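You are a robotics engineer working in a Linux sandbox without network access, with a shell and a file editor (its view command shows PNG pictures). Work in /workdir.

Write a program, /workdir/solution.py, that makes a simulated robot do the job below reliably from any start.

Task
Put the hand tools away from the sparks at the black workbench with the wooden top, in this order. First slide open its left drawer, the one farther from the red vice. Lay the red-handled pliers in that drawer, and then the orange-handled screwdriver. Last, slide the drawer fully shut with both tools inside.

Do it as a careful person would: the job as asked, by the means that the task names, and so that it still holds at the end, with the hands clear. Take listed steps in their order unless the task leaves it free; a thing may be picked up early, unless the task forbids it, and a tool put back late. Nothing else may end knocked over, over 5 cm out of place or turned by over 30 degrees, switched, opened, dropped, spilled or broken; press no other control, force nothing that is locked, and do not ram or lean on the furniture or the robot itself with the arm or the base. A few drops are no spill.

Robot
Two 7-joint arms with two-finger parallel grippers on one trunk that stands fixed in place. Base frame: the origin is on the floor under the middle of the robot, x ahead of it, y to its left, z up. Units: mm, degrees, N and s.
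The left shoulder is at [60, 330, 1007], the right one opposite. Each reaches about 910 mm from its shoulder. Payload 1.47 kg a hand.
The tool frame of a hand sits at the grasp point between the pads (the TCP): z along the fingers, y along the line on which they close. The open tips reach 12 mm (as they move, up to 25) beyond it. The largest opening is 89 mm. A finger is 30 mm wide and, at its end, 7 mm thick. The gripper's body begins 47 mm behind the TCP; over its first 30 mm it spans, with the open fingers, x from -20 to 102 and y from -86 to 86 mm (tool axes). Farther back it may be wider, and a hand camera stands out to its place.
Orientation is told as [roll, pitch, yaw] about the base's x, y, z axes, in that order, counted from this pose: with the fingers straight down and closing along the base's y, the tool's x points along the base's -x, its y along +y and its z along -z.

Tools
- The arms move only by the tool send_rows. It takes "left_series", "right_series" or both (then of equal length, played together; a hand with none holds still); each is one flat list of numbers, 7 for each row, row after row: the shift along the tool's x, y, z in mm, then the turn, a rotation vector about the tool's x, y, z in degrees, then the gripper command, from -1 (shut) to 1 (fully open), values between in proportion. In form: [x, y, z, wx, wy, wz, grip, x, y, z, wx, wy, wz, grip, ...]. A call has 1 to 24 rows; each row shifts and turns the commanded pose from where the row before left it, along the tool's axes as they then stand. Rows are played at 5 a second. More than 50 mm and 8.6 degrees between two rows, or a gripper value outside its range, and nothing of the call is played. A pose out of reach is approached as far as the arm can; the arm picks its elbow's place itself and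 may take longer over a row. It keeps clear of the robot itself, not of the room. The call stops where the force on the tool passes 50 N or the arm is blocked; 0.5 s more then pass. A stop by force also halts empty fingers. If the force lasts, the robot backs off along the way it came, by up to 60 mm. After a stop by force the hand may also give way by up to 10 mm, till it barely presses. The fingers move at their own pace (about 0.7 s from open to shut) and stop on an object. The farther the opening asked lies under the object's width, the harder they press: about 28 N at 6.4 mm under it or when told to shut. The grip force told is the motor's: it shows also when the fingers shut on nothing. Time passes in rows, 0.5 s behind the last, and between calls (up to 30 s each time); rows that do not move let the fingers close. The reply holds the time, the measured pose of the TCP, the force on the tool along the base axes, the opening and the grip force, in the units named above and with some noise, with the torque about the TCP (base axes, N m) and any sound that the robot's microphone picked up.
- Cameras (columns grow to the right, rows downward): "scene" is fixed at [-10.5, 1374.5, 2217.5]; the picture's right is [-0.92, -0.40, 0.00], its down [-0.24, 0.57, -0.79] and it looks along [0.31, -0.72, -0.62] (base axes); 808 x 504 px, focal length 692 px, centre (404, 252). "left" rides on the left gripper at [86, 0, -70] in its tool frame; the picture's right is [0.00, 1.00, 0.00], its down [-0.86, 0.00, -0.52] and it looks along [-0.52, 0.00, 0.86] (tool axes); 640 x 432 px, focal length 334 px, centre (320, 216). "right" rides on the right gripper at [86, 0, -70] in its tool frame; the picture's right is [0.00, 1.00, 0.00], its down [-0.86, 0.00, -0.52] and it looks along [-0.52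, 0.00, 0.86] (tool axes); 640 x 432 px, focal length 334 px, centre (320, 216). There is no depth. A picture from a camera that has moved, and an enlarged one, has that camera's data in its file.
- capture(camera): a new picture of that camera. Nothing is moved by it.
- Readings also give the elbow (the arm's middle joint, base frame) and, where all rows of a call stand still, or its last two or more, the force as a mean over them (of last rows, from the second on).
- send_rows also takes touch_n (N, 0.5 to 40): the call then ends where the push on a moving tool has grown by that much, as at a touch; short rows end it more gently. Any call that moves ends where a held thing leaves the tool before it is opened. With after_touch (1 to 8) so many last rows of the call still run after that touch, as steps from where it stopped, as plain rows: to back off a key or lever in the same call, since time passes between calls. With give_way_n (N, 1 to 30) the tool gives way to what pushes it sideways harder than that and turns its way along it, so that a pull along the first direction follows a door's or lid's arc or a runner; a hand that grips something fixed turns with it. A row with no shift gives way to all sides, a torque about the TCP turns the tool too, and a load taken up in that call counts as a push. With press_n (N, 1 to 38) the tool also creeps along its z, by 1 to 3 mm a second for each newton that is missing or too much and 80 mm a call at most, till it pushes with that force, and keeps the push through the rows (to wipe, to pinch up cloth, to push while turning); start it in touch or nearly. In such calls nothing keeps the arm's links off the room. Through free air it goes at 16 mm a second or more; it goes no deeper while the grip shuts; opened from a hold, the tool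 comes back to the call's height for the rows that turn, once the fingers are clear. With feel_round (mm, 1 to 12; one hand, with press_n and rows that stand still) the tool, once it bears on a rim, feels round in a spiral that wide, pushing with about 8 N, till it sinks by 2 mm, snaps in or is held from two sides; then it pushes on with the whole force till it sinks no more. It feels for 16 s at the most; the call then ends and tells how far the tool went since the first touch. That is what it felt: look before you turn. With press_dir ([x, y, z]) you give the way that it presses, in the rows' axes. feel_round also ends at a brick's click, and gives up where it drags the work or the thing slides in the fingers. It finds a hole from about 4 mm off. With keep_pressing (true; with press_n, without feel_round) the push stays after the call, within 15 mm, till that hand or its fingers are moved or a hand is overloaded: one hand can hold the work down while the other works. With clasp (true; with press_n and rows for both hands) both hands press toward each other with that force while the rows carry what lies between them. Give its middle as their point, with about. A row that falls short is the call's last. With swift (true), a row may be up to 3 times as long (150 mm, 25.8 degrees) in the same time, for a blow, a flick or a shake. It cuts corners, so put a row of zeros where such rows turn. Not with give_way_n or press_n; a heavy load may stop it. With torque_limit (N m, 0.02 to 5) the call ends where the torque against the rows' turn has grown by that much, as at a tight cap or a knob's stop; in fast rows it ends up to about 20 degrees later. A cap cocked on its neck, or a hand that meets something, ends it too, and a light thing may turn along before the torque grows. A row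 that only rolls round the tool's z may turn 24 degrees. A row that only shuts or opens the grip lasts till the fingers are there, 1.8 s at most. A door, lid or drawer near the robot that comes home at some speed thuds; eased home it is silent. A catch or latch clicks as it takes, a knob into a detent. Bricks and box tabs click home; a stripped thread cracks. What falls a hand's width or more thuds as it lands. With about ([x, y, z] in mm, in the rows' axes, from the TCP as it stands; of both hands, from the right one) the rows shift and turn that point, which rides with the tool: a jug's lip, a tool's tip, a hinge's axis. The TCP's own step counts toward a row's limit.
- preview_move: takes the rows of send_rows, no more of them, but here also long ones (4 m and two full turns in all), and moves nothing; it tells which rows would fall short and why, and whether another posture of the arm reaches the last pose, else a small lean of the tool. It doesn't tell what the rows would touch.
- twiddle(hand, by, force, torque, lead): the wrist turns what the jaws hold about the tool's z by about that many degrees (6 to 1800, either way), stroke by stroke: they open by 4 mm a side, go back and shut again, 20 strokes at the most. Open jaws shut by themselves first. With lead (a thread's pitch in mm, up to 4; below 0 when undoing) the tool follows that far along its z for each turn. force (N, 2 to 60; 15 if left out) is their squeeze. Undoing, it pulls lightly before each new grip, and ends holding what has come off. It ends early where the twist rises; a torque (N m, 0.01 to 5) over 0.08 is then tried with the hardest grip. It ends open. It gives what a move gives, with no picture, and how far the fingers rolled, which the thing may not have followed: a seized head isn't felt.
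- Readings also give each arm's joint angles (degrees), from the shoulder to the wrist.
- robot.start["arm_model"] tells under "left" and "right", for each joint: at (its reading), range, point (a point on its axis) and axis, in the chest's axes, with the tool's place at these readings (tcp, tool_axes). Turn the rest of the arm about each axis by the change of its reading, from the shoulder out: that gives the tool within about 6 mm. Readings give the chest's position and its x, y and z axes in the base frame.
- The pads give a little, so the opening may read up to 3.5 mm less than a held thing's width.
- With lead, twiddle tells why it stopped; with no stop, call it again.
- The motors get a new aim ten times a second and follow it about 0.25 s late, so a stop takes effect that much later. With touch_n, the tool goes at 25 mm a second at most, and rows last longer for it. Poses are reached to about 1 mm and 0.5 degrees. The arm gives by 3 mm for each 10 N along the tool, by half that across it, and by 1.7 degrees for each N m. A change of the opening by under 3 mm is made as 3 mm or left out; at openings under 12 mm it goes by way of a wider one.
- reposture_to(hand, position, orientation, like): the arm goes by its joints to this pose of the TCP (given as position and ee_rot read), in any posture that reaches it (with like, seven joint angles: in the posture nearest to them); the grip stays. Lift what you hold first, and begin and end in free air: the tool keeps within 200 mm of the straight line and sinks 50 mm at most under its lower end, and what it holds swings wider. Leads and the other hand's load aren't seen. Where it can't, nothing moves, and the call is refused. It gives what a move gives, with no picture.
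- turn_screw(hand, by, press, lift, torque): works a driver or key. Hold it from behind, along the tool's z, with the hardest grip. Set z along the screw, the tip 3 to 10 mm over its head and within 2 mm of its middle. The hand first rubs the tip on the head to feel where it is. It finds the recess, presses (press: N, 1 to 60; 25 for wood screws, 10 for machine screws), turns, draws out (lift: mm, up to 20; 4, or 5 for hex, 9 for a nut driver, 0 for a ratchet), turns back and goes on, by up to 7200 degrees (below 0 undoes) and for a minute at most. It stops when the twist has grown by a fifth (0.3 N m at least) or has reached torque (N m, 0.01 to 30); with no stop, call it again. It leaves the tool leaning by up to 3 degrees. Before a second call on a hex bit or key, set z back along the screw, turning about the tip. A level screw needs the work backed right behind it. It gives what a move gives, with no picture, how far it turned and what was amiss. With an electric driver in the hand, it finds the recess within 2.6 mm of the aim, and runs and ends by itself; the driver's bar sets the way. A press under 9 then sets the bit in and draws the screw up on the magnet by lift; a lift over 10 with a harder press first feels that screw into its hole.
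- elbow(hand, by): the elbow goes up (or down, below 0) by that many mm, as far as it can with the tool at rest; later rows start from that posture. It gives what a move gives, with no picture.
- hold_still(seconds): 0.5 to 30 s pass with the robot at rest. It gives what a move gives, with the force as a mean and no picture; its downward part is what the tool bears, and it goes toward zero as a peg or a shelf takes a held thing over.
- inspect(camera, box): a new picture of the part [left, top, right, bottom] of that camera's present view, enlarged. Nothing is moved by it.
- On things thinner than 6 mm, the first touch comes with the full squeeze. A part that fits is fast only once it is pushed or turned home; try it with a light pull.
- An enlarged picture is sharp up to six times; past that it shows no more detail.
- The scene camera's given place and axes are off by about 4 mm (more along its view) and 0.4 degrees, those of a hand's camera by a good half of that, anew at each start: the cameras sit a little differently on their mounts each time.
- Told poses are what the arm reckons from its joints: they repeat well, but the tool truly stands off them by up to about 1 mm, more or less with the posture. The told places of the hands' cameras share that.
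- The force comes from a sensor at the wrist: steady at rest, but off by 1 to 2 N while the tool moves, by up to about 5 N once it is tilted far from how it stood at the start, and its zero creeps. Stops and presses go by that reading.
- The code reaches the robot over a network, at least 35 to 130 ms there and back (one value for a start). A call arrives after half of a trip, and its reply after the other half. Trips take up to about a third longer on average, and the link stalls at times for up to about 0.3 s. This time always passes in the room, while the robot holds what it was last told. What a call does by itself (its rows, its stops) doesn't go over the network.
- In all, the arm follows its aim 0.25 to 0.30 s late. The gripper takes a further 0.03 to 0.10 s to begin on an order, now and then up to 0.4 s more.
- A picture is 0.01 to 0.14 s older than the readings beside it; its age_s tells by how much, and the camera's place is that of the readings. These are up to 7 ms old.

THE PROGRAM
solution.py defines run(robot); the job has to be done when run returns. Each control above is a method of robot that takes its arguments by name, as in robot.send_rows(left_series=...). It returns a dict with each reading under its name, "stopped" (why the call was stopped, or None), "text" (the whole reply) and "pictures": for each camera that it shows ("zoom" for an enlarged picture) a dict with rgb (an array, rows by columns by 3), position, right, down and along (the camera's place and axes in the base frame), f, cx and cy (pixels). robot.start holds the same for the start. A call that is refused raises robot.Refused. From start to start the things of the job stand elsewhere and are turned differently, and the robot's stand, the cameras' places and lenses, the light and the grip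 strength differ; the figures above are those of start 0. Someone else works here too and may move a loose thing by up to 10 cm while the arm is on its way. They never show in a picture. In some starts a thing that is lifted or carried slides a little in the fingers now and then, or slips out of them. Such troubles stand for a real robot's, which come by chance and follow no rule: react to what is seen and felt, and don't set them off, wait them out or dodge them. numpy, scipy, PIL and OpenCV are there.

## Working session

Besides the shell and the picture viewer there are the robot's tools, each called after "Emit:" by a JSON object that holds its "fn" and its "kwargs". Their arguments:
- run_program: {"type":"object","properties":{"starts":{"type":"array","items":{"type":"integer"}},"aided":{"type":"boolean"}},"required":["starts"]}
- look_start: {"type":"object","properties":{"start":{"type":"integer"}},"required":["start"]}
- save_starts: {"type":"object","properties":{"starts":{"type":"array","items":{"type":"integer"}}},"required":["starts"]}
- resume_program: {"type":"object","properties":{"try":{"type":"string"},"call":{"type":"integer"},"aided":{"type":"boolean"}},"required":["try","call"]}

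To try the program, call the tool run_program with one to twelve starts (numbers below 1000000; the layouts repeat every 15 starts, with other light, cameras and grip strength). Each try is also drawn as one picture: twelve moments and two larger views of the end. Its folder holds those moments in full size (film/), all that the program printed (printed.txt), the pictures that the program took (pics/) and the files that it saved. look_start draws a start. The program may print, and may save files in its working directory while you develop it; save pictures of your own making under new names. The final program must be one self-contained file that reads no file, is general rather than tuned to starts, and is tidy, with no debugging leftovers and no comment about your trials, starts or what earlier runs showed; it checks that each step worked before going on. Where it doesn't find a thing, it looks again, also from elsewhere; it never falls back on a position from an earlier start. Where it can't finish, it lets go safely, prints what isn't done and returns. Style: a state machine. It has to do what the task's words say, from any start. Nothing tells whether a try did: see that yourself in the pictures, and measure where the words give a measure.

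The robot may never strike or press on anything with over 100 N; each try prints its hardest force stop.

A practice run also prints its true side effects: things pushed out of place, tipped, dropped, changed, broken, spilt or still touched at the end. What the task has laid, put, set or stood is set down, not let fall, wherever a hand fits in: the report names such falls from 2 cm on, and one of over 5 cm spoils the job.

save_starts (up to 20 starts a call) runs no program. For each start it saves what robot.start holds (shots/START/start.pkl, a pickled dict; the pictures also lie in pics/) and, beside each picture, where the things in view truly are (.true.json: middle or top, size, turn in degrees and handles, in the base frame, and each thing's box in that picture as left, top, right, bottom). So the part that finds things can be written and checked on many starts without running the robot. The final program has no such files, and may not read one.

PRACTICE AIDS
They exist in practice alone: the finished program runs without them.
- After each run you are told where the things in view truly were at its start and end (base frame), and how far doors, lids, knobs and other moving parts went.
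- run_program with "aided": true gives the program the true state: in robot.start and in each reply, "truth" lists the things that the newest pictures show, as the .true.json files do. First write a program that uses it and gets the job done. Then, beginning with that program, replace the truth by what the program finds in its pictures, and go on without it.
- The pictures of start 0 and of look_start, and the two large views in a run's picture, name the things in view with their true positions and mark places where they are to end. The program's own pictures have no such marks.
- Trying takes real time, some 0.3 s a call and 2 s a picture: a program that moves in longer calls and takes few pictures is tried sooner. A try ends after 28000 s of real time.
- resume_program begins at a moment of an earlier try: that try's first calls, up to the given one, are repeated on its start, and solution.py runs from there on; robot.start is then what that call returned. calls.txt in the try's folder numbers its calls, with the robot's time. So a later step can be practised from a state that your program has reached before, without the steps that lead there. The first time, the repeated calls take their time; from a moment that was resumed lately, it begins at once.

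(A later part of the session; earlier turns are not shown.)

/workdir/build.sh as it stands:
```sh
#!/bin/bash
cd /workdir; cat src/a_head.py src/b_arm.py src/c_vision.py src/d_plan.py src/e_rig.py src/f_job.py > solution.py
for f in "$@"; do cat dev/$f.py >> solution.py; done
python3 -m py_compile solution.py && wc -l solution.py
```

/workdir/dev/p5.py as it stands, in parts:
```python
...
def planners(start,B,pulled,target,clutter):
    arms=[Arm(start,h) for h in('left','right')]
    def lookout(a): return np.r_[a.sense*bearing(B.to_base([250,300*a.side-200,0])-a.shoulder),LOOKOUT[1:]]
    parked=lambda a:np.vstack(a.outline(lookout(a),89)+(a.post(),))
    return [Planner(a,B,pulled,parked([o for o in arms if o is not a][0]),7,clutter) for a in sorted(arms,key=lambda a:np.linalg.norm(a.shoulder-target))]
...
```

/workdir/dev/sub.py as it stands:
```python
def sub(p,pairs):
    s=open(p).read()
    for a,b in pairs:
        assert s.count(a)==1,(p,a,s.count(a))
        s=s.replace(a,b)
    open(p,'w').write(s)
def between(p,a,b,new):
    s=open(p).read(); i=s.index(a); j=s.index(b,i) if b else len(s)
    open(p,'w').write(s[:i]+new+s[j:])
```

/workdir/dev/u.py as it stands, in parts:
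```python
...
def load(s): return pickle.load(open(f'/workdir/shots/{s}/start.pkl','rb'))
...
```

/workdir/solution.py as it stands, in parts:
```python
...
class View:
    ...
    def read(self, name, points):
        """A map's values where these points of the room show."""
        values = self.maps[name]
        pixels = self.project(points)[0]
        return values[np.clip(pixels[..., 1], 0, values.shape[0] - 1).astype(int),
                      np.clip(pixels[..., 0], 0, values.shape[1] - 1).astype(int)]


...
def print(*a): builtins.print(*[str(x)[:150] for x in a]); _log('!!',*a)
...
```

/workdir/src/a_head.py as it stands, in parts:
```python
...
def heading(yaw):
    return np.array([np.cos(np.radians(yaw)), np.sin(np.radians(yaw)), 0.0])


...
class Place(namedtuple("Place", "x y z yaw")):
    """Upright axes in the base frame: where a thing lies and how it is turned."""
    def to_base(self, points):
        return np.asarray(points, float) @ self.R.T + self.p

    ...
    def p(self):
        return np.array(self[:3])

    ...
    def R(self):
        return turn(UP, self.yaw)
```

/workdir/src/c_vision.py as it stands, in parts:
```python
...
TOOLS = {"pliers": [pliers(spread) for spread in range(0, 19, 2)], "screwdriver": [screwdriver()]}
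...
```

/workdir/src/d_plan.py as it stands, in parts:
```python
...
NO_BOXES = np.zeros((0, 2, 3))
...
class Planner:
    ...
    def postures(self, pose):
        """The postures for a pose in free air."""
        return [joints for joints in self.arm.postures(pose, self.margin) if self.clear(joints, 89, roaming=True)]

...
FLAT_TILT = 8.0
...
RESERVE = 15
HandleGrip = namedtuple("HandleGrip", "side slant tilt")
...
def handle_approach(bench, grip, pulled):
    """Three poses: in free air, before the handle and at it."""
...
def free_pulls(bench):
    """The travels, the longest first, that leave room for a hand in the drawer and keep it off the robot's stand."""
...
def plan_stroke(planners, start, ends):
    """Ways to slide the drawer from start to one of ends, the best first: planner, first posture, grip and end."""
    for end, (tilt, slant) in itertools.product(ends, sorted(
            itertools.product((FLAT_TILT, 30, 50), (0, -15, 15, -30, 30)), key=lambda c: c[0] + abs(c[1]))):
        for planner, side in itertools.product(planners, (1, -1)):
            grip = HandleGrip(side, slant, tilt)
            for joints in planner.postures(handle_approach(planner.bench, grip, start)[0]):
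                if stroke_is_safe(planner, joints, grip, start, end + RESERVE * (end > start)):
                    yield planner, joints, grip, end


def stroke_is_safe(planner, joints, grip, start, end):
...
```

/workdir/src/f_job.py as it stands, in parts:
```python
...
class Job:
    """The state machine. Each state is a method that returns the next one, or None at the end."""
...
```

```bash
cd /workdir && python3 dev/review.py 024 && ./build.sh && (python3 -m pyflakes solution.py || true) 2>&1 | head; awk 'length>120{print FILENAME": "FNR": "length}' solution.py; python3 - <<'E'
import ast,re,collections
src=open('solution.py').read(); t=ast.parse(src)
names=[]
for n in ast.walk(t):
    if isinstance(n,(ast.FunctionDef,ast.ClassDef)): names.append(n.name)
for n in t.body:
    if isinstance(n,ast.Assign):
        for x in ast.walk(n.targets[0]):
            if isinstance(x,ast.Name): names.append(x.id)
    if isinstance(n,(ast.Import,ast.ImportFrom)): names+=[a.asname or a.name for a in n.names]
print([n for n in set(names) if len(re.findall(r'\b'+n+r'\b',src))<2])
attrs=set(re.findall(r'self\.(\w+)',src)); print([a for a in attrs if len(re.findall(r'\.'+a+r'\b',src))<2 and 'def '+a not in src])
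# unused locals
for f in ast.walk(t):
    if isinstance(f,ast.FunctionDef):
        st={x.id for x in ast.walk(f) if isinstance(x,ast.Name) and isinstance(x.ctx,ast.Store)}|{a.arg for a in f.args.args}
        ld={x.id for x in ast.walk(f) if isinstance(x,ast.Name) and isinstance(x.ctx,ast.Load)}
        if st-ld-{'_','self'}: print(f.name,st-ld-{'_','self'})
E
sed -n '/def check_open/,/def shut_drawer/p;/# ---- putting a tool away/,/def come_down/p' src/f_job.py
```

```text
start1 bench 1.00 near 1.05 in 0.68 moved w 38.9 49.3 50.0 33.1 33.5 F6  back
start7 bench 1.03 near 0.84 in 1.14 moved p100/-3 s103/3 w 24.8 50.3 50.0 50.3 6.1 34.0 34.3 F11 drawdraw back
start10 bench 0.95 near 0.84 in 1.15 moved p52/1 lost s108/-13 w 24.7 52.8 52.3 25.7 33.1 32.9 F11 drawdraw back
start14 bench 0.98 near 0.82 in 1.15 moved p52/-10 p74/-19 s12/15 s70/-1 w 57.4 49.6 5.9 33.5 F6 drawdraw back
1407 solution.py
python3.13: No module named pyflakes
[]
[]
    def check_open(self):
        """Look into the drawer: how far it is out and which tools lie in it decide what comes next."""
        handle, missing = None, self.lifted - set(self.inside)
        for view in self.views_of([(FRONT_X - self.pulled) / 2, 0, DRAWER_FLOOR_Z], FROM_ABOVE, 440):
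            if handle is None:
                handle = find_handle(view, self.bench, self.pulled)
            missing = [name for name in missing if not self.account_for(view, name)]
            if handle is not None and not missing:
                break
        if handle is None:
            raise Trouble("the drawer's handle is not where it was left")
        if abs(BAR_X - handle[0] - self.pulled) > (8 if self.troubles["shut_drawer"] else 20):
            self.pulled = BAR_X - handle[0]
        if len(self.inside) == len(TOOLS):
            return self.shut_drawer
        if self.pulled < OPEN_ENOUGH:
            return self.open_drawer
        self.opened = True
        return self.look_for_tool

    def shut_drawer(self):
    # ---- putting a tool away

    def on_top(self, view, name):
        return find_tool(view, name, self.bench, (-40, TOP_DEPTH), (VICE_Y, LEFT_END + 20), TOP_Z)

    def account_for(self, view, name):
        """Whether a tool is seen in the drawer or on the top. The drawer's dark floor calls for a clearer fit."""
        across = (-DRAWER_INNER_HALF, DRAWER_INNER_HALF)
        below = find_tool(view, name, self.bench, (FRONT_X - self.pulled, 250), across, DRAWER_FLOOR_Z)
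        above = self.on_top(view, name)
        if below and below.score > 0.8 and best_fit([below, above]) is below:
            self.inside[name] = below.place
        return bool(name in self.inside or above or self.on_top(self.rig.look("scene"), name))

    def look_for_tool(self):
        """Find the first tool that is not in the drawer yet: from the lookouts, else along the bench."""
        name = next(name for name in TOOLS if name not in self.inside)
        self.park()
        self.overviews = [self.rig.look(camera) for camera in self.rig.casts]
        fit = agreed_fit([self.on_top(view, name) for view in self.overviews])
        for y in (-150, 150, -450, -750):
            fit = fit or best_fit(self.on_top(view, name) for view in self.views_of([200, y, TOP_Z], [(25, 0)], 420))
        if fit is None:
            raise Trouble(f"the {name} cannot be seen")
        _, self.place, self.tool = fit
        for view in self.overviews:
            view.hide(placed(self.tool.body + [0, 0, 0, 9], self.place))
        return self.reach_for_tool

    def free_slots(self):
        """Where across the drawer the tool may be laid, the best place first."""
        def across(place):
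            return self.bench.to_local(place.p)[1]

        if self.inside:
            return [max(SLOTS, key=lambda slot: min(abs(slot - across(place)) for place in self.inside.values()))]
        return sorted(SLOTS, key=lambda slot: abs(slot - across(self.place)))

    def sight_tool(self):
        """Find the tool anew with the working hand's camera: whether it lies as it was thought to, None if unseen."""
        x, y, _ = self.bench.to_local(self.place.p)
        fit = find_tool(self.rig.look(self.arm.name), self.tool.name, self.bench,
                        (max(-40, x - 220), x + 220), (y - 220, y + 220), TOP_Z)
        if self.grasp.hold and (fit is None or fit.score < 0.9):
            return True    # from above one end too little of it may show to tell otherwise
        if fit is None:
            return None
        same = (np.linalg.norm(fit.place.p - self.place.p) < 20 and abs(wrap(fit.place.yaw - self.place.yaw)) < 10
                and abs(fit.tool.holds[0].at - self.tool.holds[0].at) < 5)
        _, self.place, self.tool = fit
        return bool(same)

    def reach_for_tool(self):
        """Make for a grasp that keeps clear of other things; at need, of those at least that have been felt."""
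        tool, place = self.tool, self.place
        retry = sum(self.troubles[state] for state in ("check_tool", "near_tool", "take_tool")) % 3
        body = placed(tool.body, place)
        felt = self.bumps[[box_gap(body, box[None]) > 5 for box in self.bumps]]
        for clutter in (np.vstack([find_clutter(self.overviews, self.bench, body), felt]), felt):
            planners = self.planners(place.p, clutter)
            plan = self.begin(rotated(plan_pick(planners, tool, place, self.free_slots()), retry))
            if plan is None and self.draws[tool.name] < MOST_DRAWS:
                plan = self.begin(rotated(plan_draw(planners, tool, place), retry))
            if plan:
                self.grasp, self.shift = plan[2], plan[3] if plan[2].hold else None
                self.rig.set_grip(self.arm, grasp_opening(tool, self.grasp))
                return self.check_tool
        raise Trouble(f"the {tool.name} cannot be reached")

    def go_on_if(self, unmoved, state):
        if unmoved is None:
            raise Trouble(f"the {self.tool.name} is no longer where it was seen")
        return state if unmoved else self.reach_for_tool

    def check_tool(self):
        return self.go_on_if(self.sight_tool(), self.near_tool)

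    def near_tool(self):
        """Come down to just above the tool and look a last time; from higher up again, if it is hidden from there."""
        rig, arm = self.rig, self.arm
        _, near, pose = grasp_approach(arm, self.tool, self.place, self.grasp)
        if self.planner(arm).trace(rig.joints(arm), [near, pose], grasp_opening(self.tool, self.grasp)) is None:
            return self.reach_for_tool
        self.come_down(near, step=5, force=4)
        unmoved = self.sight_tool()
        if not unmoved:
            self.rise()
        return self.go_on_if(self.sight_tool() if unmoved is None else unmoved, self.take_tool)

    def take_tool(self):
        rig, arm, tool, grasp = self.rig, self.arm, self.tool, self.grasp
        _, near, pose = grasp_approach(arm, tool, self.place, grasp)
        self.come_down(near, step=5, force=4)
        self.come_down(pose, step=3, force=3)
        rig.set_grip(arm, 0.0)
        width = tool.holds[grasp.hold].width
        if not 0.7 * width < rig.opening(arm) < width + 6:
            raise Trouble(f"the fingers did not close on the {tool.name}")
        if grasp.hold:
            return self.draw_tool
        self.carry = plan_carry(self.planner(arm), rig.joints(arm), tool, as_gripped(tool, self.place, grasp),
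                                self.free_slots())
        if self.carry is None:
            raise Trouble(f"there is no way to the drawer with the {tool.name} held so")
        self.lifted.add(tool.name)
        return self.carry_tool

    def come_down(self, pose, step, force):
```

View /workdir/pics/m.png

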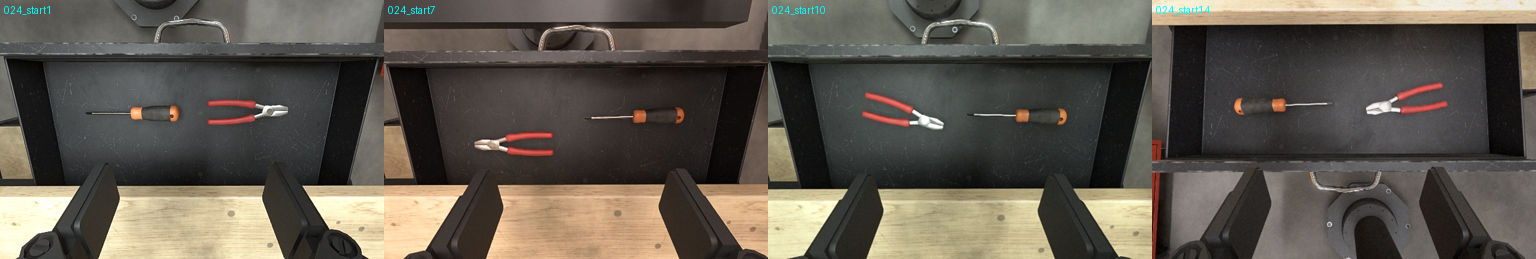

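```bash
cd /workdir && rm -rf src_024 && cp -r src src_024 && ./build.sh trace
```

```text
1456 solution.py
```

Emit:
{"fn": "run_program", "kwargs": {"starts": [210,211,212,213,214,215,216,217,218,219,220,221]}}

```text
start 210: the program ran to its end; ended at 204 s after 105 calls; force stops 0; side effects: none; picture: runs/025_start210/film.png
truly, at the start (base frame, mm): left workbench drawer middle [845.0, 129.0, 778.0], slid to 0.0 (shut 0.0, open 415.0); pliers middle [718.0, -360.0, 908.0], turned 56.0 degrees; cross screwdriver middle [737.0, -2.0, 915.0], turned 149.0 degrees
truly, at the end (base frame, mm): left workbench drawer middle [845.0, 129.0, 778.0], slid to -0.0 (shut 0.0, open 415.0); pliers middle [833.0, -17.0, 755.0], turned 84.0 degrees; cross screwdriver middle [830.0, 256.0, 762.0], turned 90.0 degrees
truly, parts that move: left workbench drawer slides from 0 (shut) to 415 (open) mm: 0 at the start, 0 to 296.9 on the way, -0 at the end; right workbench drawer slides from 0 (shut) to 415 (open) mm: 0 at the start, 0 to 0 on the way, 0 at the end; vice jaw slides from 0 (shut) to 80 (open) mm: 0 at the start, 0 to 0 on the way, 0 at the end; vice screw bar turns from 0 (shut) to 200 (open) degrees: 0 at the start, 0 to 0 on the way, 0 at the end
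lay_tool: the pliers slipped from the fingers
Both tools are in the left drawer, and it is shut.

start 211: the program ran to its end; ended at 232 s after 114 calls; force stops 0; side effects: none; picture: runs/025_start211/film.png
truly, at the start (base frame, mm): left workbench drawer middle [845.0, 179.0, 778.0], slid to 0.0 (shut 0.0, open 415.0); pliers middle [676.0, -339.0, 908.0], turned 79.0 degrees; cross screwdriver middle [719.0, 30.0, 915.0], turned -16.0 degrees
truly, at the end (base frame, mm): left workbench drawer middle [845.0, 179.0, 778.0], slid to -0.0 (shut 0.0, open 415.0); pliers middle [841.0, 61.0, 755.0], turned 94.0 degrees; cross screwdriver middle [833.0, 300.0, 762.0], turned -89.0 degrees
truly, parts that move: left workbench drawer slides from 0 (shut) to 415 (open) mm: 0 at the start, 0 to 296 on the way, -0 at the end; right workbench drawer slides from 0 (shut) to 415 (open) mm: 0 at the start, 0 to 0 on the way, 0 at the end; vice jaw slides from 0 (shut) to 80 (open) mm: 0 at the start, 0 to 0 on the way, 0 at the end; vice screw bar turns from 0 (shut) to 200 (open) degrees: 0 at the start, 0 to 0 on the way, 0 at the end
Both tools are in the left drawer, and it is shut.

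start 212: the program ran to its end; ended at 216 s after 108 calls; force stops 0; side effects: none; picture: runs/025_start212/film.png
truly, at the start (base frame, mm): left workbench drawer middle [689.0, -506.0, 778.0], slid to 0.0 (shut 0.0, open 415.0); pliers middle [489.0, -667.0, 908.0], turned 98.0 degrees; cross screwdriver middle [723.0, -585.0, 915.0], turned 145.0 degrees; tape measure middle [398.0, -822.0, 933.0], turned -45.0 degrees
truly, at the end (base frame, mm): left workbench drawer middle [689.0, -506.0, 778.0], slid to -0.0 (shut 0.0, open 415.0); pliers middle [590.0, -584.0, 755.0], turned 43.0 degrees; cross screwdriver middle [760.0, -401.0, 762.0], turned -134.0 degrees
truly, parts that move: left workbench drawer slides from 0 (shut) to 415 (open) mm: 0 at the start, 0 to 270.4 on the way, -0 at the end; right workbench drawer slides from 0 (shut) to 415 (open) mm: 0 at the start, 0 to 0 on the way, 0 at the end
Both tools are in the left drawer, and it is shut.

start 213: the program ran to its end; ended at 219 s after 109 calls; force stops 0; side effects: none; picture: runs/025_start213/film.png
truly, at the start (base frame, mm): left workbench drawer middle [689.0, -436.0, 778.0], slid to 0.0 (shut 0.0, open 415.0); pliers middle [671.0, -671.0, 908.0], turned -123.0 degrees; cross screwdriver middle [714.0, -196.0, 915.0], turned -113.0 degrees; tape measure middle [509.0, -693.0, 933.0], turned -45.0 degrees
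truly, at the end (base frame, mm): left workbench drawer middle [689.0, -436.0, 778.0], slid to 0.0 (shut 0.0, open 415.0); pliers middle [576.0, -501.0, 755.0], turned -127.0 degrees; cross screwdriver middle [752.0, -336.0, 762.0], turned -136.0 degrees
truly, parts that move: left workbench drawer slides from 0 (shut) to 415 (open) mm: 0 at the start, 0 to 269.8 on the way, 0 at the end
Both tools are in the left drawer, and it is shut.

start 214: the program ran to its end; ended at 246 s after 117 calls; force stops 0; side effects: none; picture: runs/025_start214/film.png
truly, at the start (base frame, mm): left workbench drawer middle [645.0, 129.0, 778.0], slid to 0.0 (shut 0.0, open 415.0); pliers middle [547.0, -133.0, 908.0], turned 172.0 degrees; cross screwdriver middle [755.0, 69.0, 915.0], turned 149.0 degrees; tape measure middle [700.0, -181.0, 933.0], turned 0.0 degrees
truly, at the end (base frame, mm): left workbench drawer middle [645.0, 129.0, 778.0], slid to 0.1 (shut 0.0, open 415.0)
truly, parts that move: left workbench drawer slides from 0 (shut) to 415 (open) mm: 0 at the start, 0 to 266.2 on the way, 0.1 at the end
Both tools are in the left drawer, and it is shut.

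start 215: the program ran to its end; ended at 272 s after 134 calls; force stops 0; side effects: none; picture: runs/025_start215/film.png
truly, at the start (base frame, mm): left workbench drawer middle [845.0, 129.0, 778.0], slid to 0.0 (shut 0.0, open 415.0); pliers middle [702.0, -102.0, 908.0], turned 123.0 degrees; cross screwdriver middle [813.0, 319.0, 915.0], turned -129.0 degrees
truly, at the end (base frame, mm): left workbench drawer middle [845.0, 129.0, 778.0], slid to 0.0 (shut 0.0, open 415.0); pliers middle [842.0, -2.0, 755.0], turned 89.0 degrees; cross screwdriver middle [833.0, 252.0, 762.0], turned -88.0 degrees
truly, parts that move: left workbench drawer slides from 0 (shut) to 415 (open) mm: 0 at the start, 0 to 295.6 on the way, 0 at the end
carry_tool: the pliers slipped from the fingers
Both tools are in the left drawer, and it is shut.

start 216: the program ran to its end; ended at 211 s after 104 calls; force stops 0; side effects: none; picture: runs/025_start216/film.png
truly, at the start (base frame, mm): left workbench drawer middle [760.0, -506.0, 778.0], slid to 0.0 (shut 0.0, open 415.0); pliers middle [622.0, -653.0, 908.0], turned 164.0 degrees; cross screwdriver middle [726.0, -430.0, 915.0], turned -129.0 degrees
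truly, at the end (base frame, mm): left workbench drawer middle [760.0, -506.0, 778.0], slid to -0.0 (shut 0.0, open 415.0); pliers middle [655.0, -581.0, 755.0], turned -133.0 degrees; cross screwdriver middle [841.0, -413.0, 762.0], turned -134.0 degrees
truly, parts that move: left workbench drawer slides from 0 (shut) to 415 (open) mm: 0 at the start, 0 to 297.1 on the way, -0 at the end
Both tools are in the left drawer, and it is shut.

start 217: the program ran to its end; ended at 231 s after 113 calls; force stops 0; side effects: none; picture: runs/025_start217/film.png
truly, at the start (base frame, mm): left workbench drawer middle [645.0, 129.0, 778.0], slid to 0.0 (shut 0.0, open 415.0); pliers middle [873.0, -133.0, 908.0], turned -135.0 degrees; cross screwdriver middle [628.0, 21.0, 915.0], turned 166.0 degrees
truly, at the end (base frame, mm): left workbench drawer middle [645.0, 129.0, 778.0], slid to -0.0 (shut 0.0, open 415.0)
truly, parts that move: left workbench drawer slides from 0 (shut) to 415 (open) mm: 0 at the start, 0 to 269.9 on the way, -0 at the end
Both tools are in the left drawer, and it is shut.

start 218: the program ran to its end; ended at 262 s after 131 calls; force stops 0; side effects: none; picture: runs/025_start218/film.png
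truly, at the start (base frame, mm): left workbench drawer middle [689.0, -436.0, 778.0], slid to 0.0 (shut 0.0, open 415.0); pliers middle [514.0, -584.0, 908.0], turned 134.0 degrees; cross screwdriver middle [527.0, -439.0, 915.0], turned -63.0 degrees
truly, at the end (base frame, mm): left workbench drawer middle [689.0, -436.0, 778.0], slid to -0.0 (shut 0.0, open 415.0); pliers middle [592.0, -510.0, 755.0], turned 46.0 degrees; cross screwdriver middle [752.0, -335.0, 762.0], turned -135.0 degrees
truly, parts that move: left workbench drawer slides from 0 (shut) to 415 (open) mm: 0 at the start, 0 to 270.2 on the way, -0 at the end; right workbench drawer slides from 0 (shut) to 415 (open) mm: 0 at the start, 0 to 0 on the way, 0 at the end
carry_tool: the screwdriver slipped from the fingers
Both tools are in the left drawer, and it is shut.

start 219: the program ran to its end; ended at 213 s after 102 calls; force stops 0; side effects: none; picture: runs/025_start219/film.png
truly, at the start (base frame, mm): left workbench drawer middle [845.0, 79.0, 778.0], slid to 0.0 (shut 0.0, open 415.0); pliers middle [714.0, -400.0, 908.0], turned 33.0 degrees; cross screwdriver middle [732.0, -88.0, 915.0], turned 80.0 degrees
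truly, at the end (base frame, mm): left workbench drawer middle [845.0, 79.0, 778.0], slid to 0.1 (shut 0.0, open 415.0)
truly, parts that move: left workbench drawer slides from 0 (shut) to 415 (open) mm: 0 at the start, 0 to 299.5 on the way, 0.1 at the end; right workbench drawer slides from 0 (shut) to 415 (open) mm: 0 at the start, 0 to 0 on the way, 0 at the end; vice jaw slides from 0 (shut) to 80 (open) mm: 0 at the start, 0 to 0 on the way, 0 at the end; vice screw bar turns from 0 (shut) to 200 (open) degrees: 0 at the start, 0 to 0 on the way, 0 at the end
Both tools are in the left drawer, and it is shut.

start 220: the program ran to its end; ended at 261 s after 131 calls; force stops 0; side effects: none; picture: runs/025_start220/film.png
truly, at the start (base frame, mm): left workbench drawer middle [795.0, 129.0, 778.0], slid to 0.0 (shut 0.0, open 415.0); pliers middle [669.0, -309.0, 908.0], turned 125.0 degrees; cross screwdriver middle [765.0, 112.0, 915.0], turned -12.0 degrees
truly, at the end (base frame, mm): left workbench drawer middle [795.0, 129.0, 778.0], slid to 0.0 (shut 0.0, open 415.0); pliers middle [791.0, -19.0, 755.0], turned 66.0 degrees; cross screwdriver middle [782.0, 246.0, 762.0], turned -91.0 degrees
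truly, parts that move: left workbench drawer slides from 0 (shut) to 415 (open) mm: 0 at the start, 0 to 296 on the way, 0 at the end; right workbench drawer slides from 0 (shut) to 415 (open) mm: 0 at the start, 0 to 0 on the way, 0 at the end
carry_tool: the pliers slipped from the fingers
carry_tool: the pliers slipped from the fingers
Both tools are in the left drawer, and it is shut.

start 221: the program ran to its end; ended at 266 s after 133 calls; force stops 0; side effects: none; picture: runs/025_start221/film.png
truly, at the start (base frame, mm): left workbench drawer middle [645.0, 129.0, 778.0], slid to 0.0 (shut 0.0, open 415.0); pliers middle [812.0, -403.0, 908.0], turned 117.0 degrees; cross screwdriver middle [753.0, -121.0, 915.0], turned 64.0 degrees
truly, at the end (base frame, mm): left workbench drawer middle [645.0, 129.0, 778.0], slid to -0.0 (shut 0.0, open 415.0)
truly, parts that move: left workbench drawer slides from 0 (shut) to 415 (open) mm: 0 at the start, 0 to 273.7 on the way, -0 at the end
near_tool: the screwdriver is no longer where it was seen
Both tools are in the left drawer, and it is shut.
```

```bash
cd /workdir && python3 dev/review.py 025; grep -B22 "no longer" runs/025_start221/trace.txt | cut -c1-170; grep -B8 -A8 "lay_tool: the" runs/025_start210/trace.txt | cut -c1-260
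```

```text
start210 bench 0.96 near 1.08 in 1.15 moved w 51.5 34.0 F6  
start211 bench 1.00 near 1.01 in 1.15 moved p70/-56 w 49.6 33.2 F6  
start212 bench 0.91 near 1.04 in 1.15 moved w 52.8 33.3 F5  
start213 bench 0.94 near 1.07 in 1.15 moved w 49.9 33.6 F5  
start214 bench 0.96 near 1.01 in 1.12 moved p63/-17 w 51.9 33.9 F11  
start215 bench 0.96 near 1.07 in 1.15 moved p71/-14 w 48.0 49.3 33.7 F6  
start216 bench 0.98 near 1.07 in 1.15 moved w 52.4 33.1 F7  
start217 bench 0.95 near 1.0 in 1.15 moved w 49.6 33.2 F6  
start218 bench 1.01 near 0.88 in 1.08 moved w 52.8 33.3 33.6 F5  
start219 bench 0.95 near 1.1 in 1.14 moved w 50.8 33.6 F5  
start220 bench 0.98 near 1.05 in 1.15 moved w 51.2 52.5 33.9 F9  
start221 bench 0.98 near 1.07 in 1.13 moved lost lost s80/0 w 48.3 32.5 F8  
== look_for_tool t=132.2 pulled=274.0 arm=right
   post r p=[ 444.6 -354.1 1457.5] q=[ -4 -35   0  95   0  60   0] dq=0.1 
   view 15 scene
   view 16 right
   view 17 left
   find_tool screwdriver z900 1.06 [ 738.9 -172.2  915.5   65. ] g=2
   find_tool screwdriver z900 1.04 [ 729.7 -168.6  915.5   65. ] g=2
   find_tool screwdriver z900 1.12 [ 722.1 -164.5  915.5   66. ] g=2
== reach_for_tool t=137.9 pulled=274.0 arm=right
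   post r p=[ 667.6 -180.3 1024.5] q=[ 11  27   1  73   6  76 -56] dq=0.6 
   rows r n=1  p=[ 667.7 -181.2 1024.9] err=[ 0.7  0.1 -0.1] F=[-0.1  0.4 -0.3] w=59.8 g=0.0 q=[ 11  27   1  73   6  76 -56]  
== check_tool t=145.2 pulled=274.0 arm=right
   view 18 right
   find_tool screwdriver z900 1.07 [ 728.8 -171.5  915.5   64. ] g=2
== near_tool t=145.2 pulled=274.0 arm=right Grasp(hold=0, facing=0, skew=0, pitch=8, roll=0) None bumps=0
   rows r n=17 4 p=[ 727.3 -174.6  969.4] err=[ 0.3  0.5 -0.5] F=[-0.4  0.5  0. ] w=59.8 g=0.0 q=[ 10  43   1  56   6  76 -54]  
   view 19 right
   find_tool screwdriver z900 -
   rows r n=2  p=[ 726.5 -177.1  983.8] err=[ 0.4 -0.1 -0.9] F=[-0.3  0.2 -0.5] w=59.8 g=0.1 q=[ 10  43   1  54   6  79 -54]  
   rows r n=3  p=[ 672.  -189.5 1024.7] err=[-0.5 -0.2 -0.3] F=[-0.2  0.3 -0.2] w=59.8 g=0.0 q=[ 10  27   1  72   6  76 -55]  
   view 20 right
   find_tool screwdriver z900 -
!! near_tool: the screwdriver is no longer where it was seen
   rows r n=10 3 p=[ 708.1 -365.2  926.8] err=[ 0.  -0.1 -0.2] F=[ 0.2 -0.2 -0.2] w=76.4 g=0.1 q=[-11  29   2  89  25  54 -77]  
   rows r n=1  p=[ 708.2 -365.3  927.2] err=[ 0.1 -0.2  0.2] F=[ 0.1 -0.2  0.1] w=51.5 g=27.8 q=[-11  29   2  89  25  54 -77]  
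== carry_tool t=82.5 pulled=297.1 arm=right
   rows r n=8  p=[ 734.8 -363.8 1012. ] err=[ 0.  -0.7 -0.5] F=[ 0.  -0.1 -1.9] w=51.5 g=27.9 q=[-11  32   2  70  22  68 -70]  
   rows r n=24  p=[ 602.4  -16.  1012. ] err=[-0.7 -1.8 -0.5] F=[-0.1 -0.1 -2.3] w=51.5 g=28.1 q=[ 11  21  15  89  18  60 -67]  
   rows r n=4  p=[ 535.7   -1.  1014.4] err=[-0.3 -0.8  1.9] F=[0.1 0.1 0.4] w=51.3 g=0.1 q=[ 11  12  18 101  21  58 -71]  
== lay_tool t=91.8 pulled=297.1 arm=right
   rows r n=24 5 p=[ 535.9   -1.2 1012.1] err=[0. 0. 0.] F=[ 0.2 -0.1 -0.1] w=9.9 g=2.8 q=[ 11  12  18 101  21  58 -71] stopped in row 1 (right hand): the held thing left the tool; the comma ['heard: thud']
!! lay_tool: the pliers slipped from the fingers
== recover t=92.3 pulled=297.1 arm=right
   rows r n=1  p=[ 535.9   -1.1 1011.9] err=[ 0.   0.1 -0.2] F=[-0.1  0.  -0.2] w=68.1 g=0.1 q=[ 11  12  18 101  21  58 -71]  
   rows r n=2  p=[ 536.    -7.  1025.6] err=[ 0.   0.3 -0.2] F=[ 0.  -0.3 -0.1] w=68.3 g=0.1 q=[ 11  11  18 100  21  60 -71]  
   rows r n=1  p=[ 536.2   -7.1 1025.7] err=[ 0.2  0.2 -0.1] F=[ 0.3 -0.1 -0.1] w=68.3 g=0.0 q=[ 11  11  18 100  21  60 -71]  
== check_open t=95.5 pulled=297.1 arm=right
   post r p=[ 421.2  132.7 1072.1] q=[ 58   7   4 100 -36  61  77] dq=5.8 
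   rows r n=1  p=[ 421.2  132.7 1072.1] err=[-0.4  0.1 -0.1] F=[-0.1  0.1 -0.1] w=88.8 g=0.1 q=[ 58   7   4 100 -36  61  77]  
   view 14 right
```

View /workdir/pics/m.png

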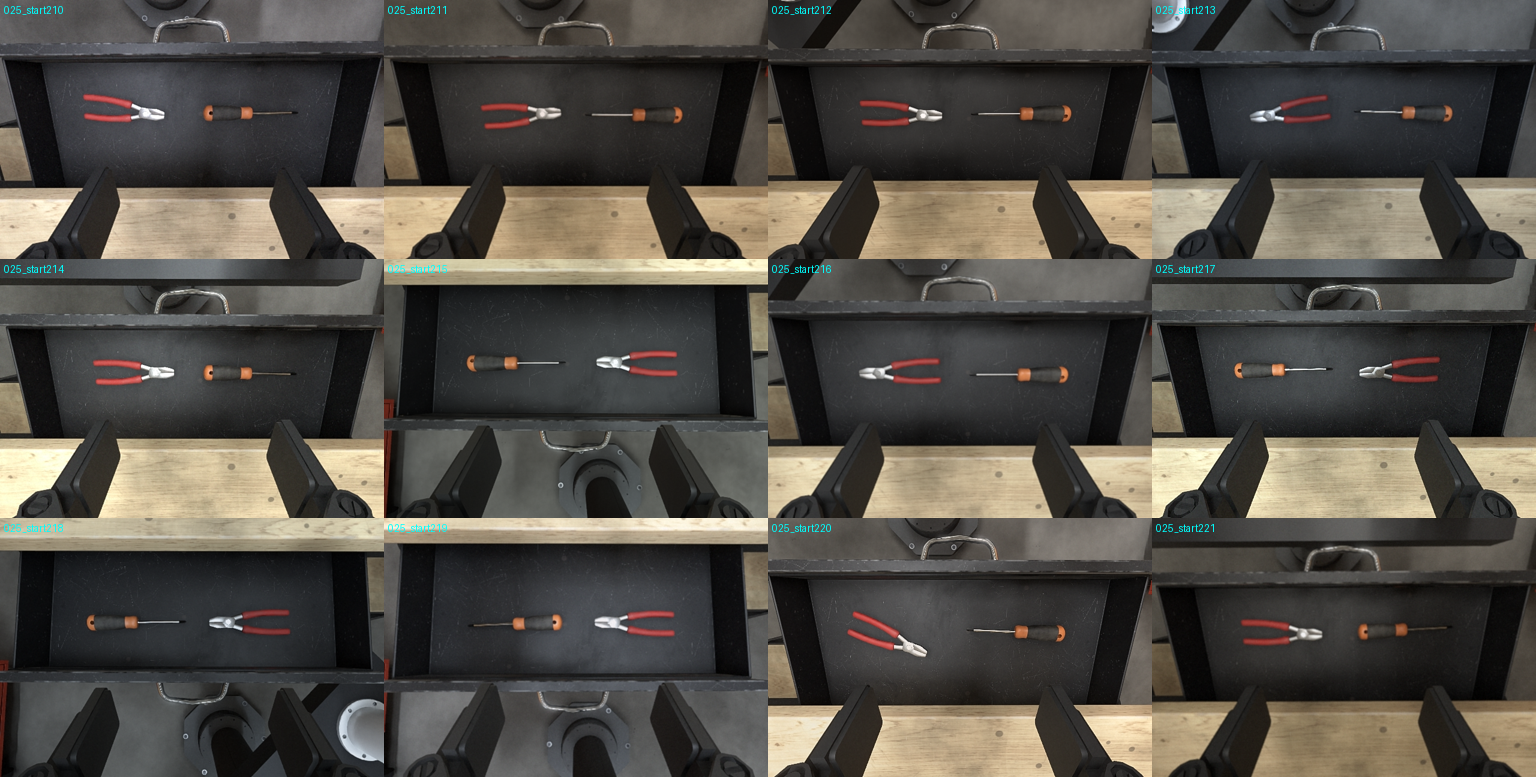

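```bash
cd /workdir/dev && cat > p7.py <<'E'
from p5 import *
start=load(0)
def one(c):
    yaw,d,side=c
    B=Place(*(d*heading(yaw)+side*heading(yaw+90)),yaw); t=time.process_time()
    r=next(plan_stroke(planners(start,B,0,B.to_base([0,0,800]),NO_BOXES),0,free_pulls(B)),None)
    if not r: return c,'--------',time.process_time()-t
    q=next(plan_stroke(planners(start,B,r[3],B.to_base([-r[3],0,800]),NO_BOXES),r[3],[0]),None)
    return c,f"{r[0].arm.name[0]}{r[3]}/{r[2].tilt:02.0f}{q[0].arm.name[0] if q else '!'}",time.process_time()-t
if __name__=='__main__':
    sides=(-170,-70,30,80,130,180,230,330)
    C=[(yaw,d,s) for yaw in(0,-45,45) for d in ((400,450,500,550,650,700,750) if yaw==0 else (500,550,600,650,700,750)) for s in sides]
    with Pool(2) as p: R=p.map(one,C,2)
    print(' '*9,*[f'{s:8d}' for s in sides])
    for i in range(0,len(R),len(sides)): print(f'{R[i][0][0]:4d} {R[i][0][1]:4d}',*[r[1] for r in R[i:i+len(sides)]],f'{max(r[2] for r in R[i:i+len(sides)]):.0f}s')
E
time timeout 575 python3 p7.py
```

```text
              -170      -70       30       80      130      180      230      330
   0  400 -------- -------- -------- -------- -------- -------- -------- -------- 11s
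   0  450 l280/50r l290/50l l260/50l r290/50r r280/50l r280/50l -------- -------- 15s
   0  500 r300/50l r300/50r l300/50l r300/50r l300/50l l300/50l r250/50r -------- 13s
   0  550 l300/30l r300/30r r300/30l l300/30l r300/30r l300/30l r300/50r -------- 10s
   0  650 l300/08l r300/08r l300/08l l300/08l r300/08r l300/08r l300/08r -------- 10s
   0  700 r300/08l r300/08r l300/08l l300/08l r300/08r l300/08l l300/08r l270/50l 9s
   0  750 r300/08r r300/08r l300/08l l300/08l l300/08r l300/08l l300/08l l300/50l 3s
 -45  500 -------- r250/30r l250/30r r250/30r r250/08r r250/08r r250/08r l300/08l 2s
 -45  550 -------- r250/30r r250/08r r250/08r r250/08r r250/08r r280/08r l300/08r 2s
 -45  600 -------- r250/30r r250/08r r250/08r r250/08r r280/08r r300/08r r300/08r 2s
 -45  650 -------- r250/08r r250/08r r250/08r r280/08r r300/08r r300/08r r300/08r 3s
 -45  700 -------- r300/08r r300/08r r300/08r r300/08r r300/08r r300/08r r300/08r 4s
 -45  750 -------- r300/08r r300/08r r300/08r r300/08r r300/08r r300/08r r300/08r 6s
  45  500 l250/08l l250/30l l250/30l l250/30l -------- -------- -------- l250/30l 2s
  45  550 l250/08l l250/08l l250/30r -------- -------- -------- -------- l250/30l 2s
  45  600 l270/08l l250/08l l250/08l l250/30l -------- -------- -------- l250/30l 2s
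  45  650 l300/08l l260/08l l250/08l l260/08l -------- -------- -------- l250/08l 2s
  45  700 l300/08l l300/08l l300/08l l300/08l -------- -------- -------- l300/08l 6s
  45  750 l300/08l l300/08l l300/08l l300/08l -------- -------- -------- l300/08l 6s
real	3m14.507s
user	5m44.791s
sys	0m0.265s
```

```bash
cd /workdir/dev && cat > p8.py <<'E'
from p5 import *
start=load(0)
def one(c):
    yaw,d,side=c
    B=Place(*(d*heading(yaw)+side*heading(yaw+90)),yaw); out=[]
    pls=planners(start,B,0,B.to_base([0,0,800]),NO_BOXES)
    for tilt,slant in itertools.product((FLAT_TILT,30,50,62,72),(0,-15,15,-30,30,-45,45)):
        for pl,sd in itertools.product(pls,(1,-1)):
            g=HandleGrip(sd,slant,tilt)
            if any(stroke_is_safe(pl,j,g,0,265) for j in pl.postures(handle_approach(B,g,0)[0])): out.append(pl.arm.name[0]+str(tuple(g)).replace(' ',''))
    return c,free_pulls(B)[0],out
if __name__=='__main__':
    C=[(0,400,80),(0,400,130),(0,400,180),(0,450,230),(0,500,230),(0,450,280),(0,550,280),(45,650,130),(45,700,130),(45,700,180),(45,750,180),(45,750,130),(45,550,80)]
    with Pool(2) as p:
        for r in p.imap(one,C): print(*r,flush=True)
E
time timeout 575 python3 p8.py
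```

```text
(0, 400, 80) 280 ['r(1,15,62)', 'r(-1,15,62)', 'r(1,30,62)', 'r(-1,30,62)', 'l(-1,0,72)', 'r(1,0,72)', 'l(-1,15,72)', 'r(1,15,72)', 'l(-1,30,72)', 'r(1,30,72)', 'r(-1,30,72)']
(0, 400, 130) 280 ['r(1,45,50)', 'r(-1,45,50)', 'l(1,15,62)', 'l(-1,15,62)', 'r(-1,15,62)', 'r(1,30,62)', 'r(-1,30,62)', 'l(-1,15,72)', 'r(1,15,72)', 'l(-1,30,72)', 'r(1,30,72)', 'r(-1,30,72)']
(0, 400, 180) 280 ['r(1,45,50)', 'r(-1,45,50)', 'l(-1,30,62)', 'r(-1,30,62)', 'l(-1,30,72)', 'r(-1,30,72)']
(0, 450, 230) 300 ['r(-1,45,30)', 'l(-1,45,50)', 'r(-1,45,50)']
(0, 500, 230) 300 ['l(1,45,30)', 'l(-1,45,30)', 'r(-1,30,50)', 'l(1,45,50)', 'l(-1,45,50)', 'r(-1,30,62)', 'l(-1,30,72)']
(0, 450, 280) 300 []
(0, 550, 280) 300 ['l(-1,45,8.0)', 'l(-1,45,30)', 'r(-1,45,30)', 'l(-1,45,50)', 'r(1,45,50)', 'r(-1,45,50)', 'r(1,15,72)']
(45, 650, 130) 260 ['l(-1,45,50)']
(45, 700, 130) 300 ['l(-1,45,8.0)', 'l(-1,45,30)', 'l(-1,45,50)']
(45, 700, 180) 300 []
(45, 750, 180) 300 []
(45, 750, 130) 300 ['l(-1,45,8.0)', 'l(-1,45,30)', 'l(-1,45,50)']
(45, 550, 80) 250 ['l(1,45,30)', 'l(-1,45,30)', 'l(-1,45,50)']
real	0m30.237s
user	0m53.634s
sys	0m0.181s
```

```bash
cd /workdir && python3 - <<'E'
import sys; sys.path.insert(0,'dev')
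from sub import *
sub('src/d_plan.py',[
("""    for end, (tilt, slant) in itertools.product(ends, sorted(
            itertools.product((FLAT_TILT, 30, 50), (0, -15, 15, -30, 30)), key=lambda c: c[0] + abs(c[1]))):
        for planner, side""","""    def rank(option):
        end, tilt, slant = option
        return tilt > 50 or abs(slant) > 30, -end, tilt + abs(slant)

    options = itertools.product(ends, (FLAT_TILT, 30, 50, 62), (0, -15, 15, -30, 30, -45, 45))
    for end, tilt, slant in sorted(options, key=rank):
        for planner, side"""),
])
E
cat > dev/force_grip.py <<'E'

# ---- development: opens and shuts the drawer with forced handle grips, tools left alone
_STY=[(62,15),(50,45),(30,45),(62,30),(8.0,45),(62,0)]; _ps=plan_stroke; _n=[0]
def plan_stroke(planners,start,ends):
    tilt,slant=_STY[_n[0]%len(_STY)]
    for end,sl,planner,side in itertools.product(ends,(slant,-slant),planners,(1,-1)):
        grip=HandleGrip(side,sl,tilt)
        for joints in planner.postures(handle_approach(planner.bench,grip,start)[0]):
            if stroke_is_safe(planner,joints,grip,start,end+RESERVE*(end>start)): yield planner,joints,grip,end
    print('none for',tilt,slant); yield from _ps(planners,start,ends)
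def look_for_tool(self):
    self.inside={n:None for n in TOOLS}; return self.shut_drawer
Job.look_for_tool=look_for_tool
_cs=Job.check_shut
def check_shut(self):
    r=_cs(self)
    if r is None:
        print('cycle',_STY[_n[0]],'done',np.round(self.bench,1)); _n[0]+=1
        if _n[0]<len(_STY): self.inside={}; self.pulled=0.0; return self.open_drawer
    return r
Job.check_shut=check_shut
E
./build.sh force_grip trace; cd dev; python3 p3.py
```

```text
1481 solution.py
 0 r(1, 0, 8.0) 300 ('r', (1, 0, 8.0)) 0.3s | p r(0, 0, 0, 24, 0) sw34 e0 in90 | p r(0, 0, 0, 24, 0) sw34 e0 in90 1.4s | s l(0, 180, 0, 32, 0) sw-59 e0.5 in90 | s l(0, 180, 0, 32, 0) sw-59 e0.5 in90 0.3s
 1 l(-1, 30, 8.0) 300 ('r', (1, 15, 8.0)) 1.1s | p r(0, 0, 0, 32, 0) sw-9 e1 in90 | p r(0, 0, 0, 32, 0) sw-9 e1 in90 2.4s | s l(0, 0, 0, 0, 0) sw-74 e1 in90 | s l(0, 0, 0, 0, 0) sw-74 e1 in90 0.3s
 2 r(1, 0, 8.0) 280 ('r', (1, 0, 8.0)) 0.1s | p r(0, 0, 0, 0, 0) sw-53 e1 in90 | p r(0, 0, 0, 0, 0) sw-53 e1 in90 0.2s | s r(0, 180, 0, 16, 0) sw80 e1 in90 | s r(0, 180, 0, 16, 0) sw80 e1 in90 0.2s
 3 r(1, 0, 8.0) 280 ('r', (1, 0, 8.0)) 0.1s | p r(0, 180, -12, 16, 0) sw0 e1 in90 | p r(0, 180, -12, 16, 0) sw0 e1 in90 0.3s | s r(0, 180, 0, 16, 0) sw-22 e1 in90 | s r(0, 180, 0, 16, 0) sw-22 e1 in90 0.3s
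 4 r(1, 30, 50) 280 ('l', (1, 15, 50)) 8.1s | p r(0, 0, 0, 0, 0) sw-82 e1 in90 | p r(0, 0, 0, 0, 0) sw-82 e1 in90 0.3s | s l(0, 180, 0, 24, 0) sw-59 e1 in90 | s l(0, 180, 0, 24, 0) sw-59 e1 in90 0.3s
 5 r(1, 0, 8.0) 300 ('r', (1, 0, 8.0)) 0.2s | p l(0, 180, 0, 32, 0) sw-33 e0 in90 | p l(0, 180, 0, 32, 0) sw-33 e0 in90 2.0s | s l(0, 180, 0, 40, 0) sw39 e0.5 in90 | s l(0, 180, 0, 40, 0) sw39 e0.5 in90 0.3s
 6 r(1, 0, 8.0) 300 ('r', (1, 0, 8.0)) 0.1s | p r(0, 0, 0, 0, 0) sw61 e1 in90 | p r(0, 0, 0, 0, 0) sw61 e1 in90 0.3s | s r(0, 180, 0, 8, 0) sw-6 e1 in90 | s r(0, 180, 0, 8, 0) sw-6 e1 in90 0.2s
 7 r(1, 30, 50) 280 ('l', (1, 15, 50)) 8.9s | p r(0, 180, -12, 40, 0) sw57 e1 in90 | p r(0, 180, 0, 48, 0) sw45 e1 in90 0.4s | s l(0, 180, 0, 8, 0) sw-76 e1 in90 | s l(0, 180, 0, 8, 0) sw-76 e1 in90 0.2s
 8 r(1, 0, 8.0) 280 ('r', (1, 0, 8.0)) 0.1s | p r(0, 0, 0, 0, 0) sw-89 e1 in90 | p r(0, 0, 0, 0, 0) sw-89 e1 in90 0.2s | s r(0, 0, 0, 0, 0) sw-72 e1 in90 | s r(0, 0, 0, 0, 0) sw-72 e1 in90 0.2s
 9 l(-1, 0, 8.0) 300 ('l', (-1, 0, 8.0)) 0.2s | p r(0, 0, 0, 16, 0) sw57 e0.5 in90 | p r(0, 0, 0, 16, 0) sw57 e0.5 in90 0.8s | s r(0, 0, 0, 16, -8) sw-10 e1 in90 | s r(0, 0, 0, 24, 0) sw-10 e1 in90 1.3s
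10 r(1, 0, 8.0) 300 ('r', (1, 0, 8.0)) 0.3s | p r(0, 0, -12, 16, 0) sw-23 e1 in90 | p r(0, 0, -12, 16, 0) sw-23 e1 in90 1.7s | s l(0, 0, 0, 8, 0) sw-78 e1 in90 | s l(0, 0, 0, 8, 0) sw-78 e1 in90 0.2s
11 r(1, 30, 50) 280 ('l', (1, 15, 50)) 9.0s | p r(0, 180, 0, 32, 0) sw-27 e1 in90 | p r(0, 180, 24, 24, 0) sw129 e1 in90 0.5s | s r(0, 0, 0, 8, 0) sw26 e1 in90 | s r(0, 0, 0, 8, 0) sw26 e1 in90 0.2s
12 l(-1, 30, 8.0) 300 ('r', (1, 15, 8.0)) 1.1s | p l(0, 0, 0, 8, 0) sw-22 e1 in90 | p l(0, 0, 0, 8, 0) sw-22 e1 in90 0.2s | s l(0, 0, 0, 0, -8) sw2 e1 in90 | s l(0, 0, 0, 0, -8) sw2 e1 in90 0.2s
13 r(1, 0, 8.0) 300 ('r', (1, 0, 8.0)) 0.2s | p r(0, 0, -12, 16, 0) sw-21 e1 in90 | p r(0, 0, -12, 16, 0) sw-21 e1 in90 1.7s | s r(0, 180, 0, 16, 0) sw-59 e0 in90 | s l(0, 180, 0, 24, 0) sw-59 e1 in90 0.6s
14 r(1, 0, 8.0) 300 ('r', (1, 0, 8.0)) 0.3s | p r(0, 0, 0, 24, 0) sw42 e0.5 in90 | p r(0, 0, 0, 24, 0) sw42 e0.5 in90 0.5s | s r(0, 180, 0, 24, 0) sw29 e0 in90 | s r(0, 180, 0, 32, 0) sw9 e1 in90 0.4s
```

Emit:
{"fn": "run_program", "kwargs": {"starts": [4,10,3], "aided": true}}

```text
start 4: the program crashed; ended at 15 s after 13 calls; force stops 0; side effects: none; picture: runs/026_start4/film.png
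truly, at the start (base frame, mm): left workbench drawer middle [645.0, 129.0, 778.0], slid to 0.0 (shut 0.0, open 415.0); pliers middle [547.0, -133.0, 908.0], turned 172.0 degrees; cross screwdriver middle [755.0, 69.0, 915.0], turned 149.0 degrees; tape measure middle [700.0, -181.0, 933.0], turned 0.0 degrees
truly, at the end (base frame, mm): left workbench drawer middle [645.0, 129.0, 778.0], slid to 0.0 (shut 0.0, open 415.0); pliers middle [547.0, -133.0, 908.0], turned 172.0 degrees; cross screwdriver middle [755.0, 69.0, 915.0], turned 149.0 degrees
truly, parts that move: left workbench drawer slides from 0 (shut) to 415 (open) mm: 0 at the start, 0 to 0 on the way, 0 at the end
Traceback (most recent call last):
  File "solution.py", line 1411, in run
    Job(robot).run()
    ~~~~~~~~~~~~~~^^
  File "solution.py", line 984, in run
    state = state()
  File "solution.py", line 1454, in g
    return f(self)
  File "solution.py", line 1085, in open_drawer
    end = self.take_handle(free_pulls(self.bench))
  File "solution.py", line 1137, in take_handle
    plan = self.begin(rotated(plans, failures % 3))
  File "solution.py", line 1026, in begin
    for plan in itertools.islice(plans, 6):
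                ~~~~~~~~~~~~~~~~^^^^^^^^^^
  File "solution.py", line 1416, in plan_stroke
    tilt,slant=_STY[_n[0]%len(_STY)]
                    ~~~~~^~~~~~~~~~
TypeError: not all arguments converted during string formatting

start 10: the program crashed; ended at 16 s after 12 calls; force stops 0; side effects: none; picture: runs/026_start10/film.png
truly, at the start (base frame, mm): left workbench drawer middle [795.0, 129.0, 778.0], slid to 0.0 (shut 0.0, open 415.0); pliers middle [669.0, -309.0, 908.0], turned 125.0 degrees; cross screwdriver middle [765.0, 112.0, 915.0], turned -12.0 degrees
truly, at the end (base frame, mm): left workbench drawer middle [795.0, 129.0, 778.0], slid to 0.0 (shut 0.0, open 415.0); pliers middle [669.0, -309.0, 908.0], turned 125.0 degrees; cross screwdriver middle [765.0, 112.0, 915.0], turned -12.0 degrees
truly, parts that move: left workbench drawer slides from 0 (shut) to 415 (open) mm: 0 at the start, 0 to 0 on the way, 0 at the end
Traceback (most recent call last):
  File "solution.py", line 1411, in run
    Job(robot).run()
    ~~~~~~~~~~~~~~^^
  File "solution.py", line 984, in run
    state = state()
  File "solution.py", line 1454, in g
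    return f(self)
  File "solution.py", line 1085, in open_drawer
    end = self.take_handle(free_pulls(self.bench))
  File "solution.py", line 1137, in take_handle
    plan = self.begin(rotated(plans, failures % 3))
  File "solution.py", line 1026, in begin
    for plan in itertools.islice(plans, 6):
                ~~~~~~~~~~~~~~~~^^^^^^^^^^
  File "solution.py", line 1416, in plan_stroke
    tilt,slant=_STY[_n[0]%len(_STY)]
                    ~~~~~^~~~~~~~~~
TypeError: not all arguments converted during string formatting

start 3: the program crashed; ended at 15 s after 12 calls; force stops 0; side effects: none; picture: runs/026_start3/film.png
truly, at the start (base frame, mm): left workbench drawer middle [689.0, -436.0, 778.0], slid to 0.0 (shut 0.0, open 415.0); pliers middle [671.0, -671.0, 908.0], turned -123.0 degrees; cross screwdriver middle [713.0, -196.0, 915.0], turned -113.0 degrees
truly, at the end (base frame, mm): left workbench drawer middle [689.0, -436.0, 778.0], slid to 0.0 (shut 0.0, open 415.0); pliers middle [671.0, -671.0, 908.0], turned -123.0 degrees; cross screwdriver middle [713.0, -196.0, 915.0], turned -113.0 degrees
truly, parts that move: left workbench drawer slides from 0 (shut) to 415 (open) mm: 0 at the start, 0 to 0 on the way, 0 at the end
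Traceback (most recent call last):
  File "solution.py", line 1411, in run
    Job(robot).run()
    ~~~~~~~~~~~~~~^^
  File "solution.py", line 984, in run
    state = state()
  File "solution.py", line 1454, in g
    return f(self)
  File "solution.py", line 1085, in open_drawer
    end = self.take_handle(free_pulls(self.bench))
  File "solution.py", line 1137, in take_handle
    plan = self.begin(rotated(plans, failures % 3))
  File "solution.py", line 1026, in begin
    for plan in itertools.islice(plans, 6):
                ~~~~~~~~~~~~~~~~^^^^^^^^^^
  File "solution.py", line 1416, in plan_stroke
    tilt,slant=_STY[_n[0]%len(_STY)]
                    ~~~~~^~~~~~~~~~
TypeError: not all arguments converted during string formatting
```

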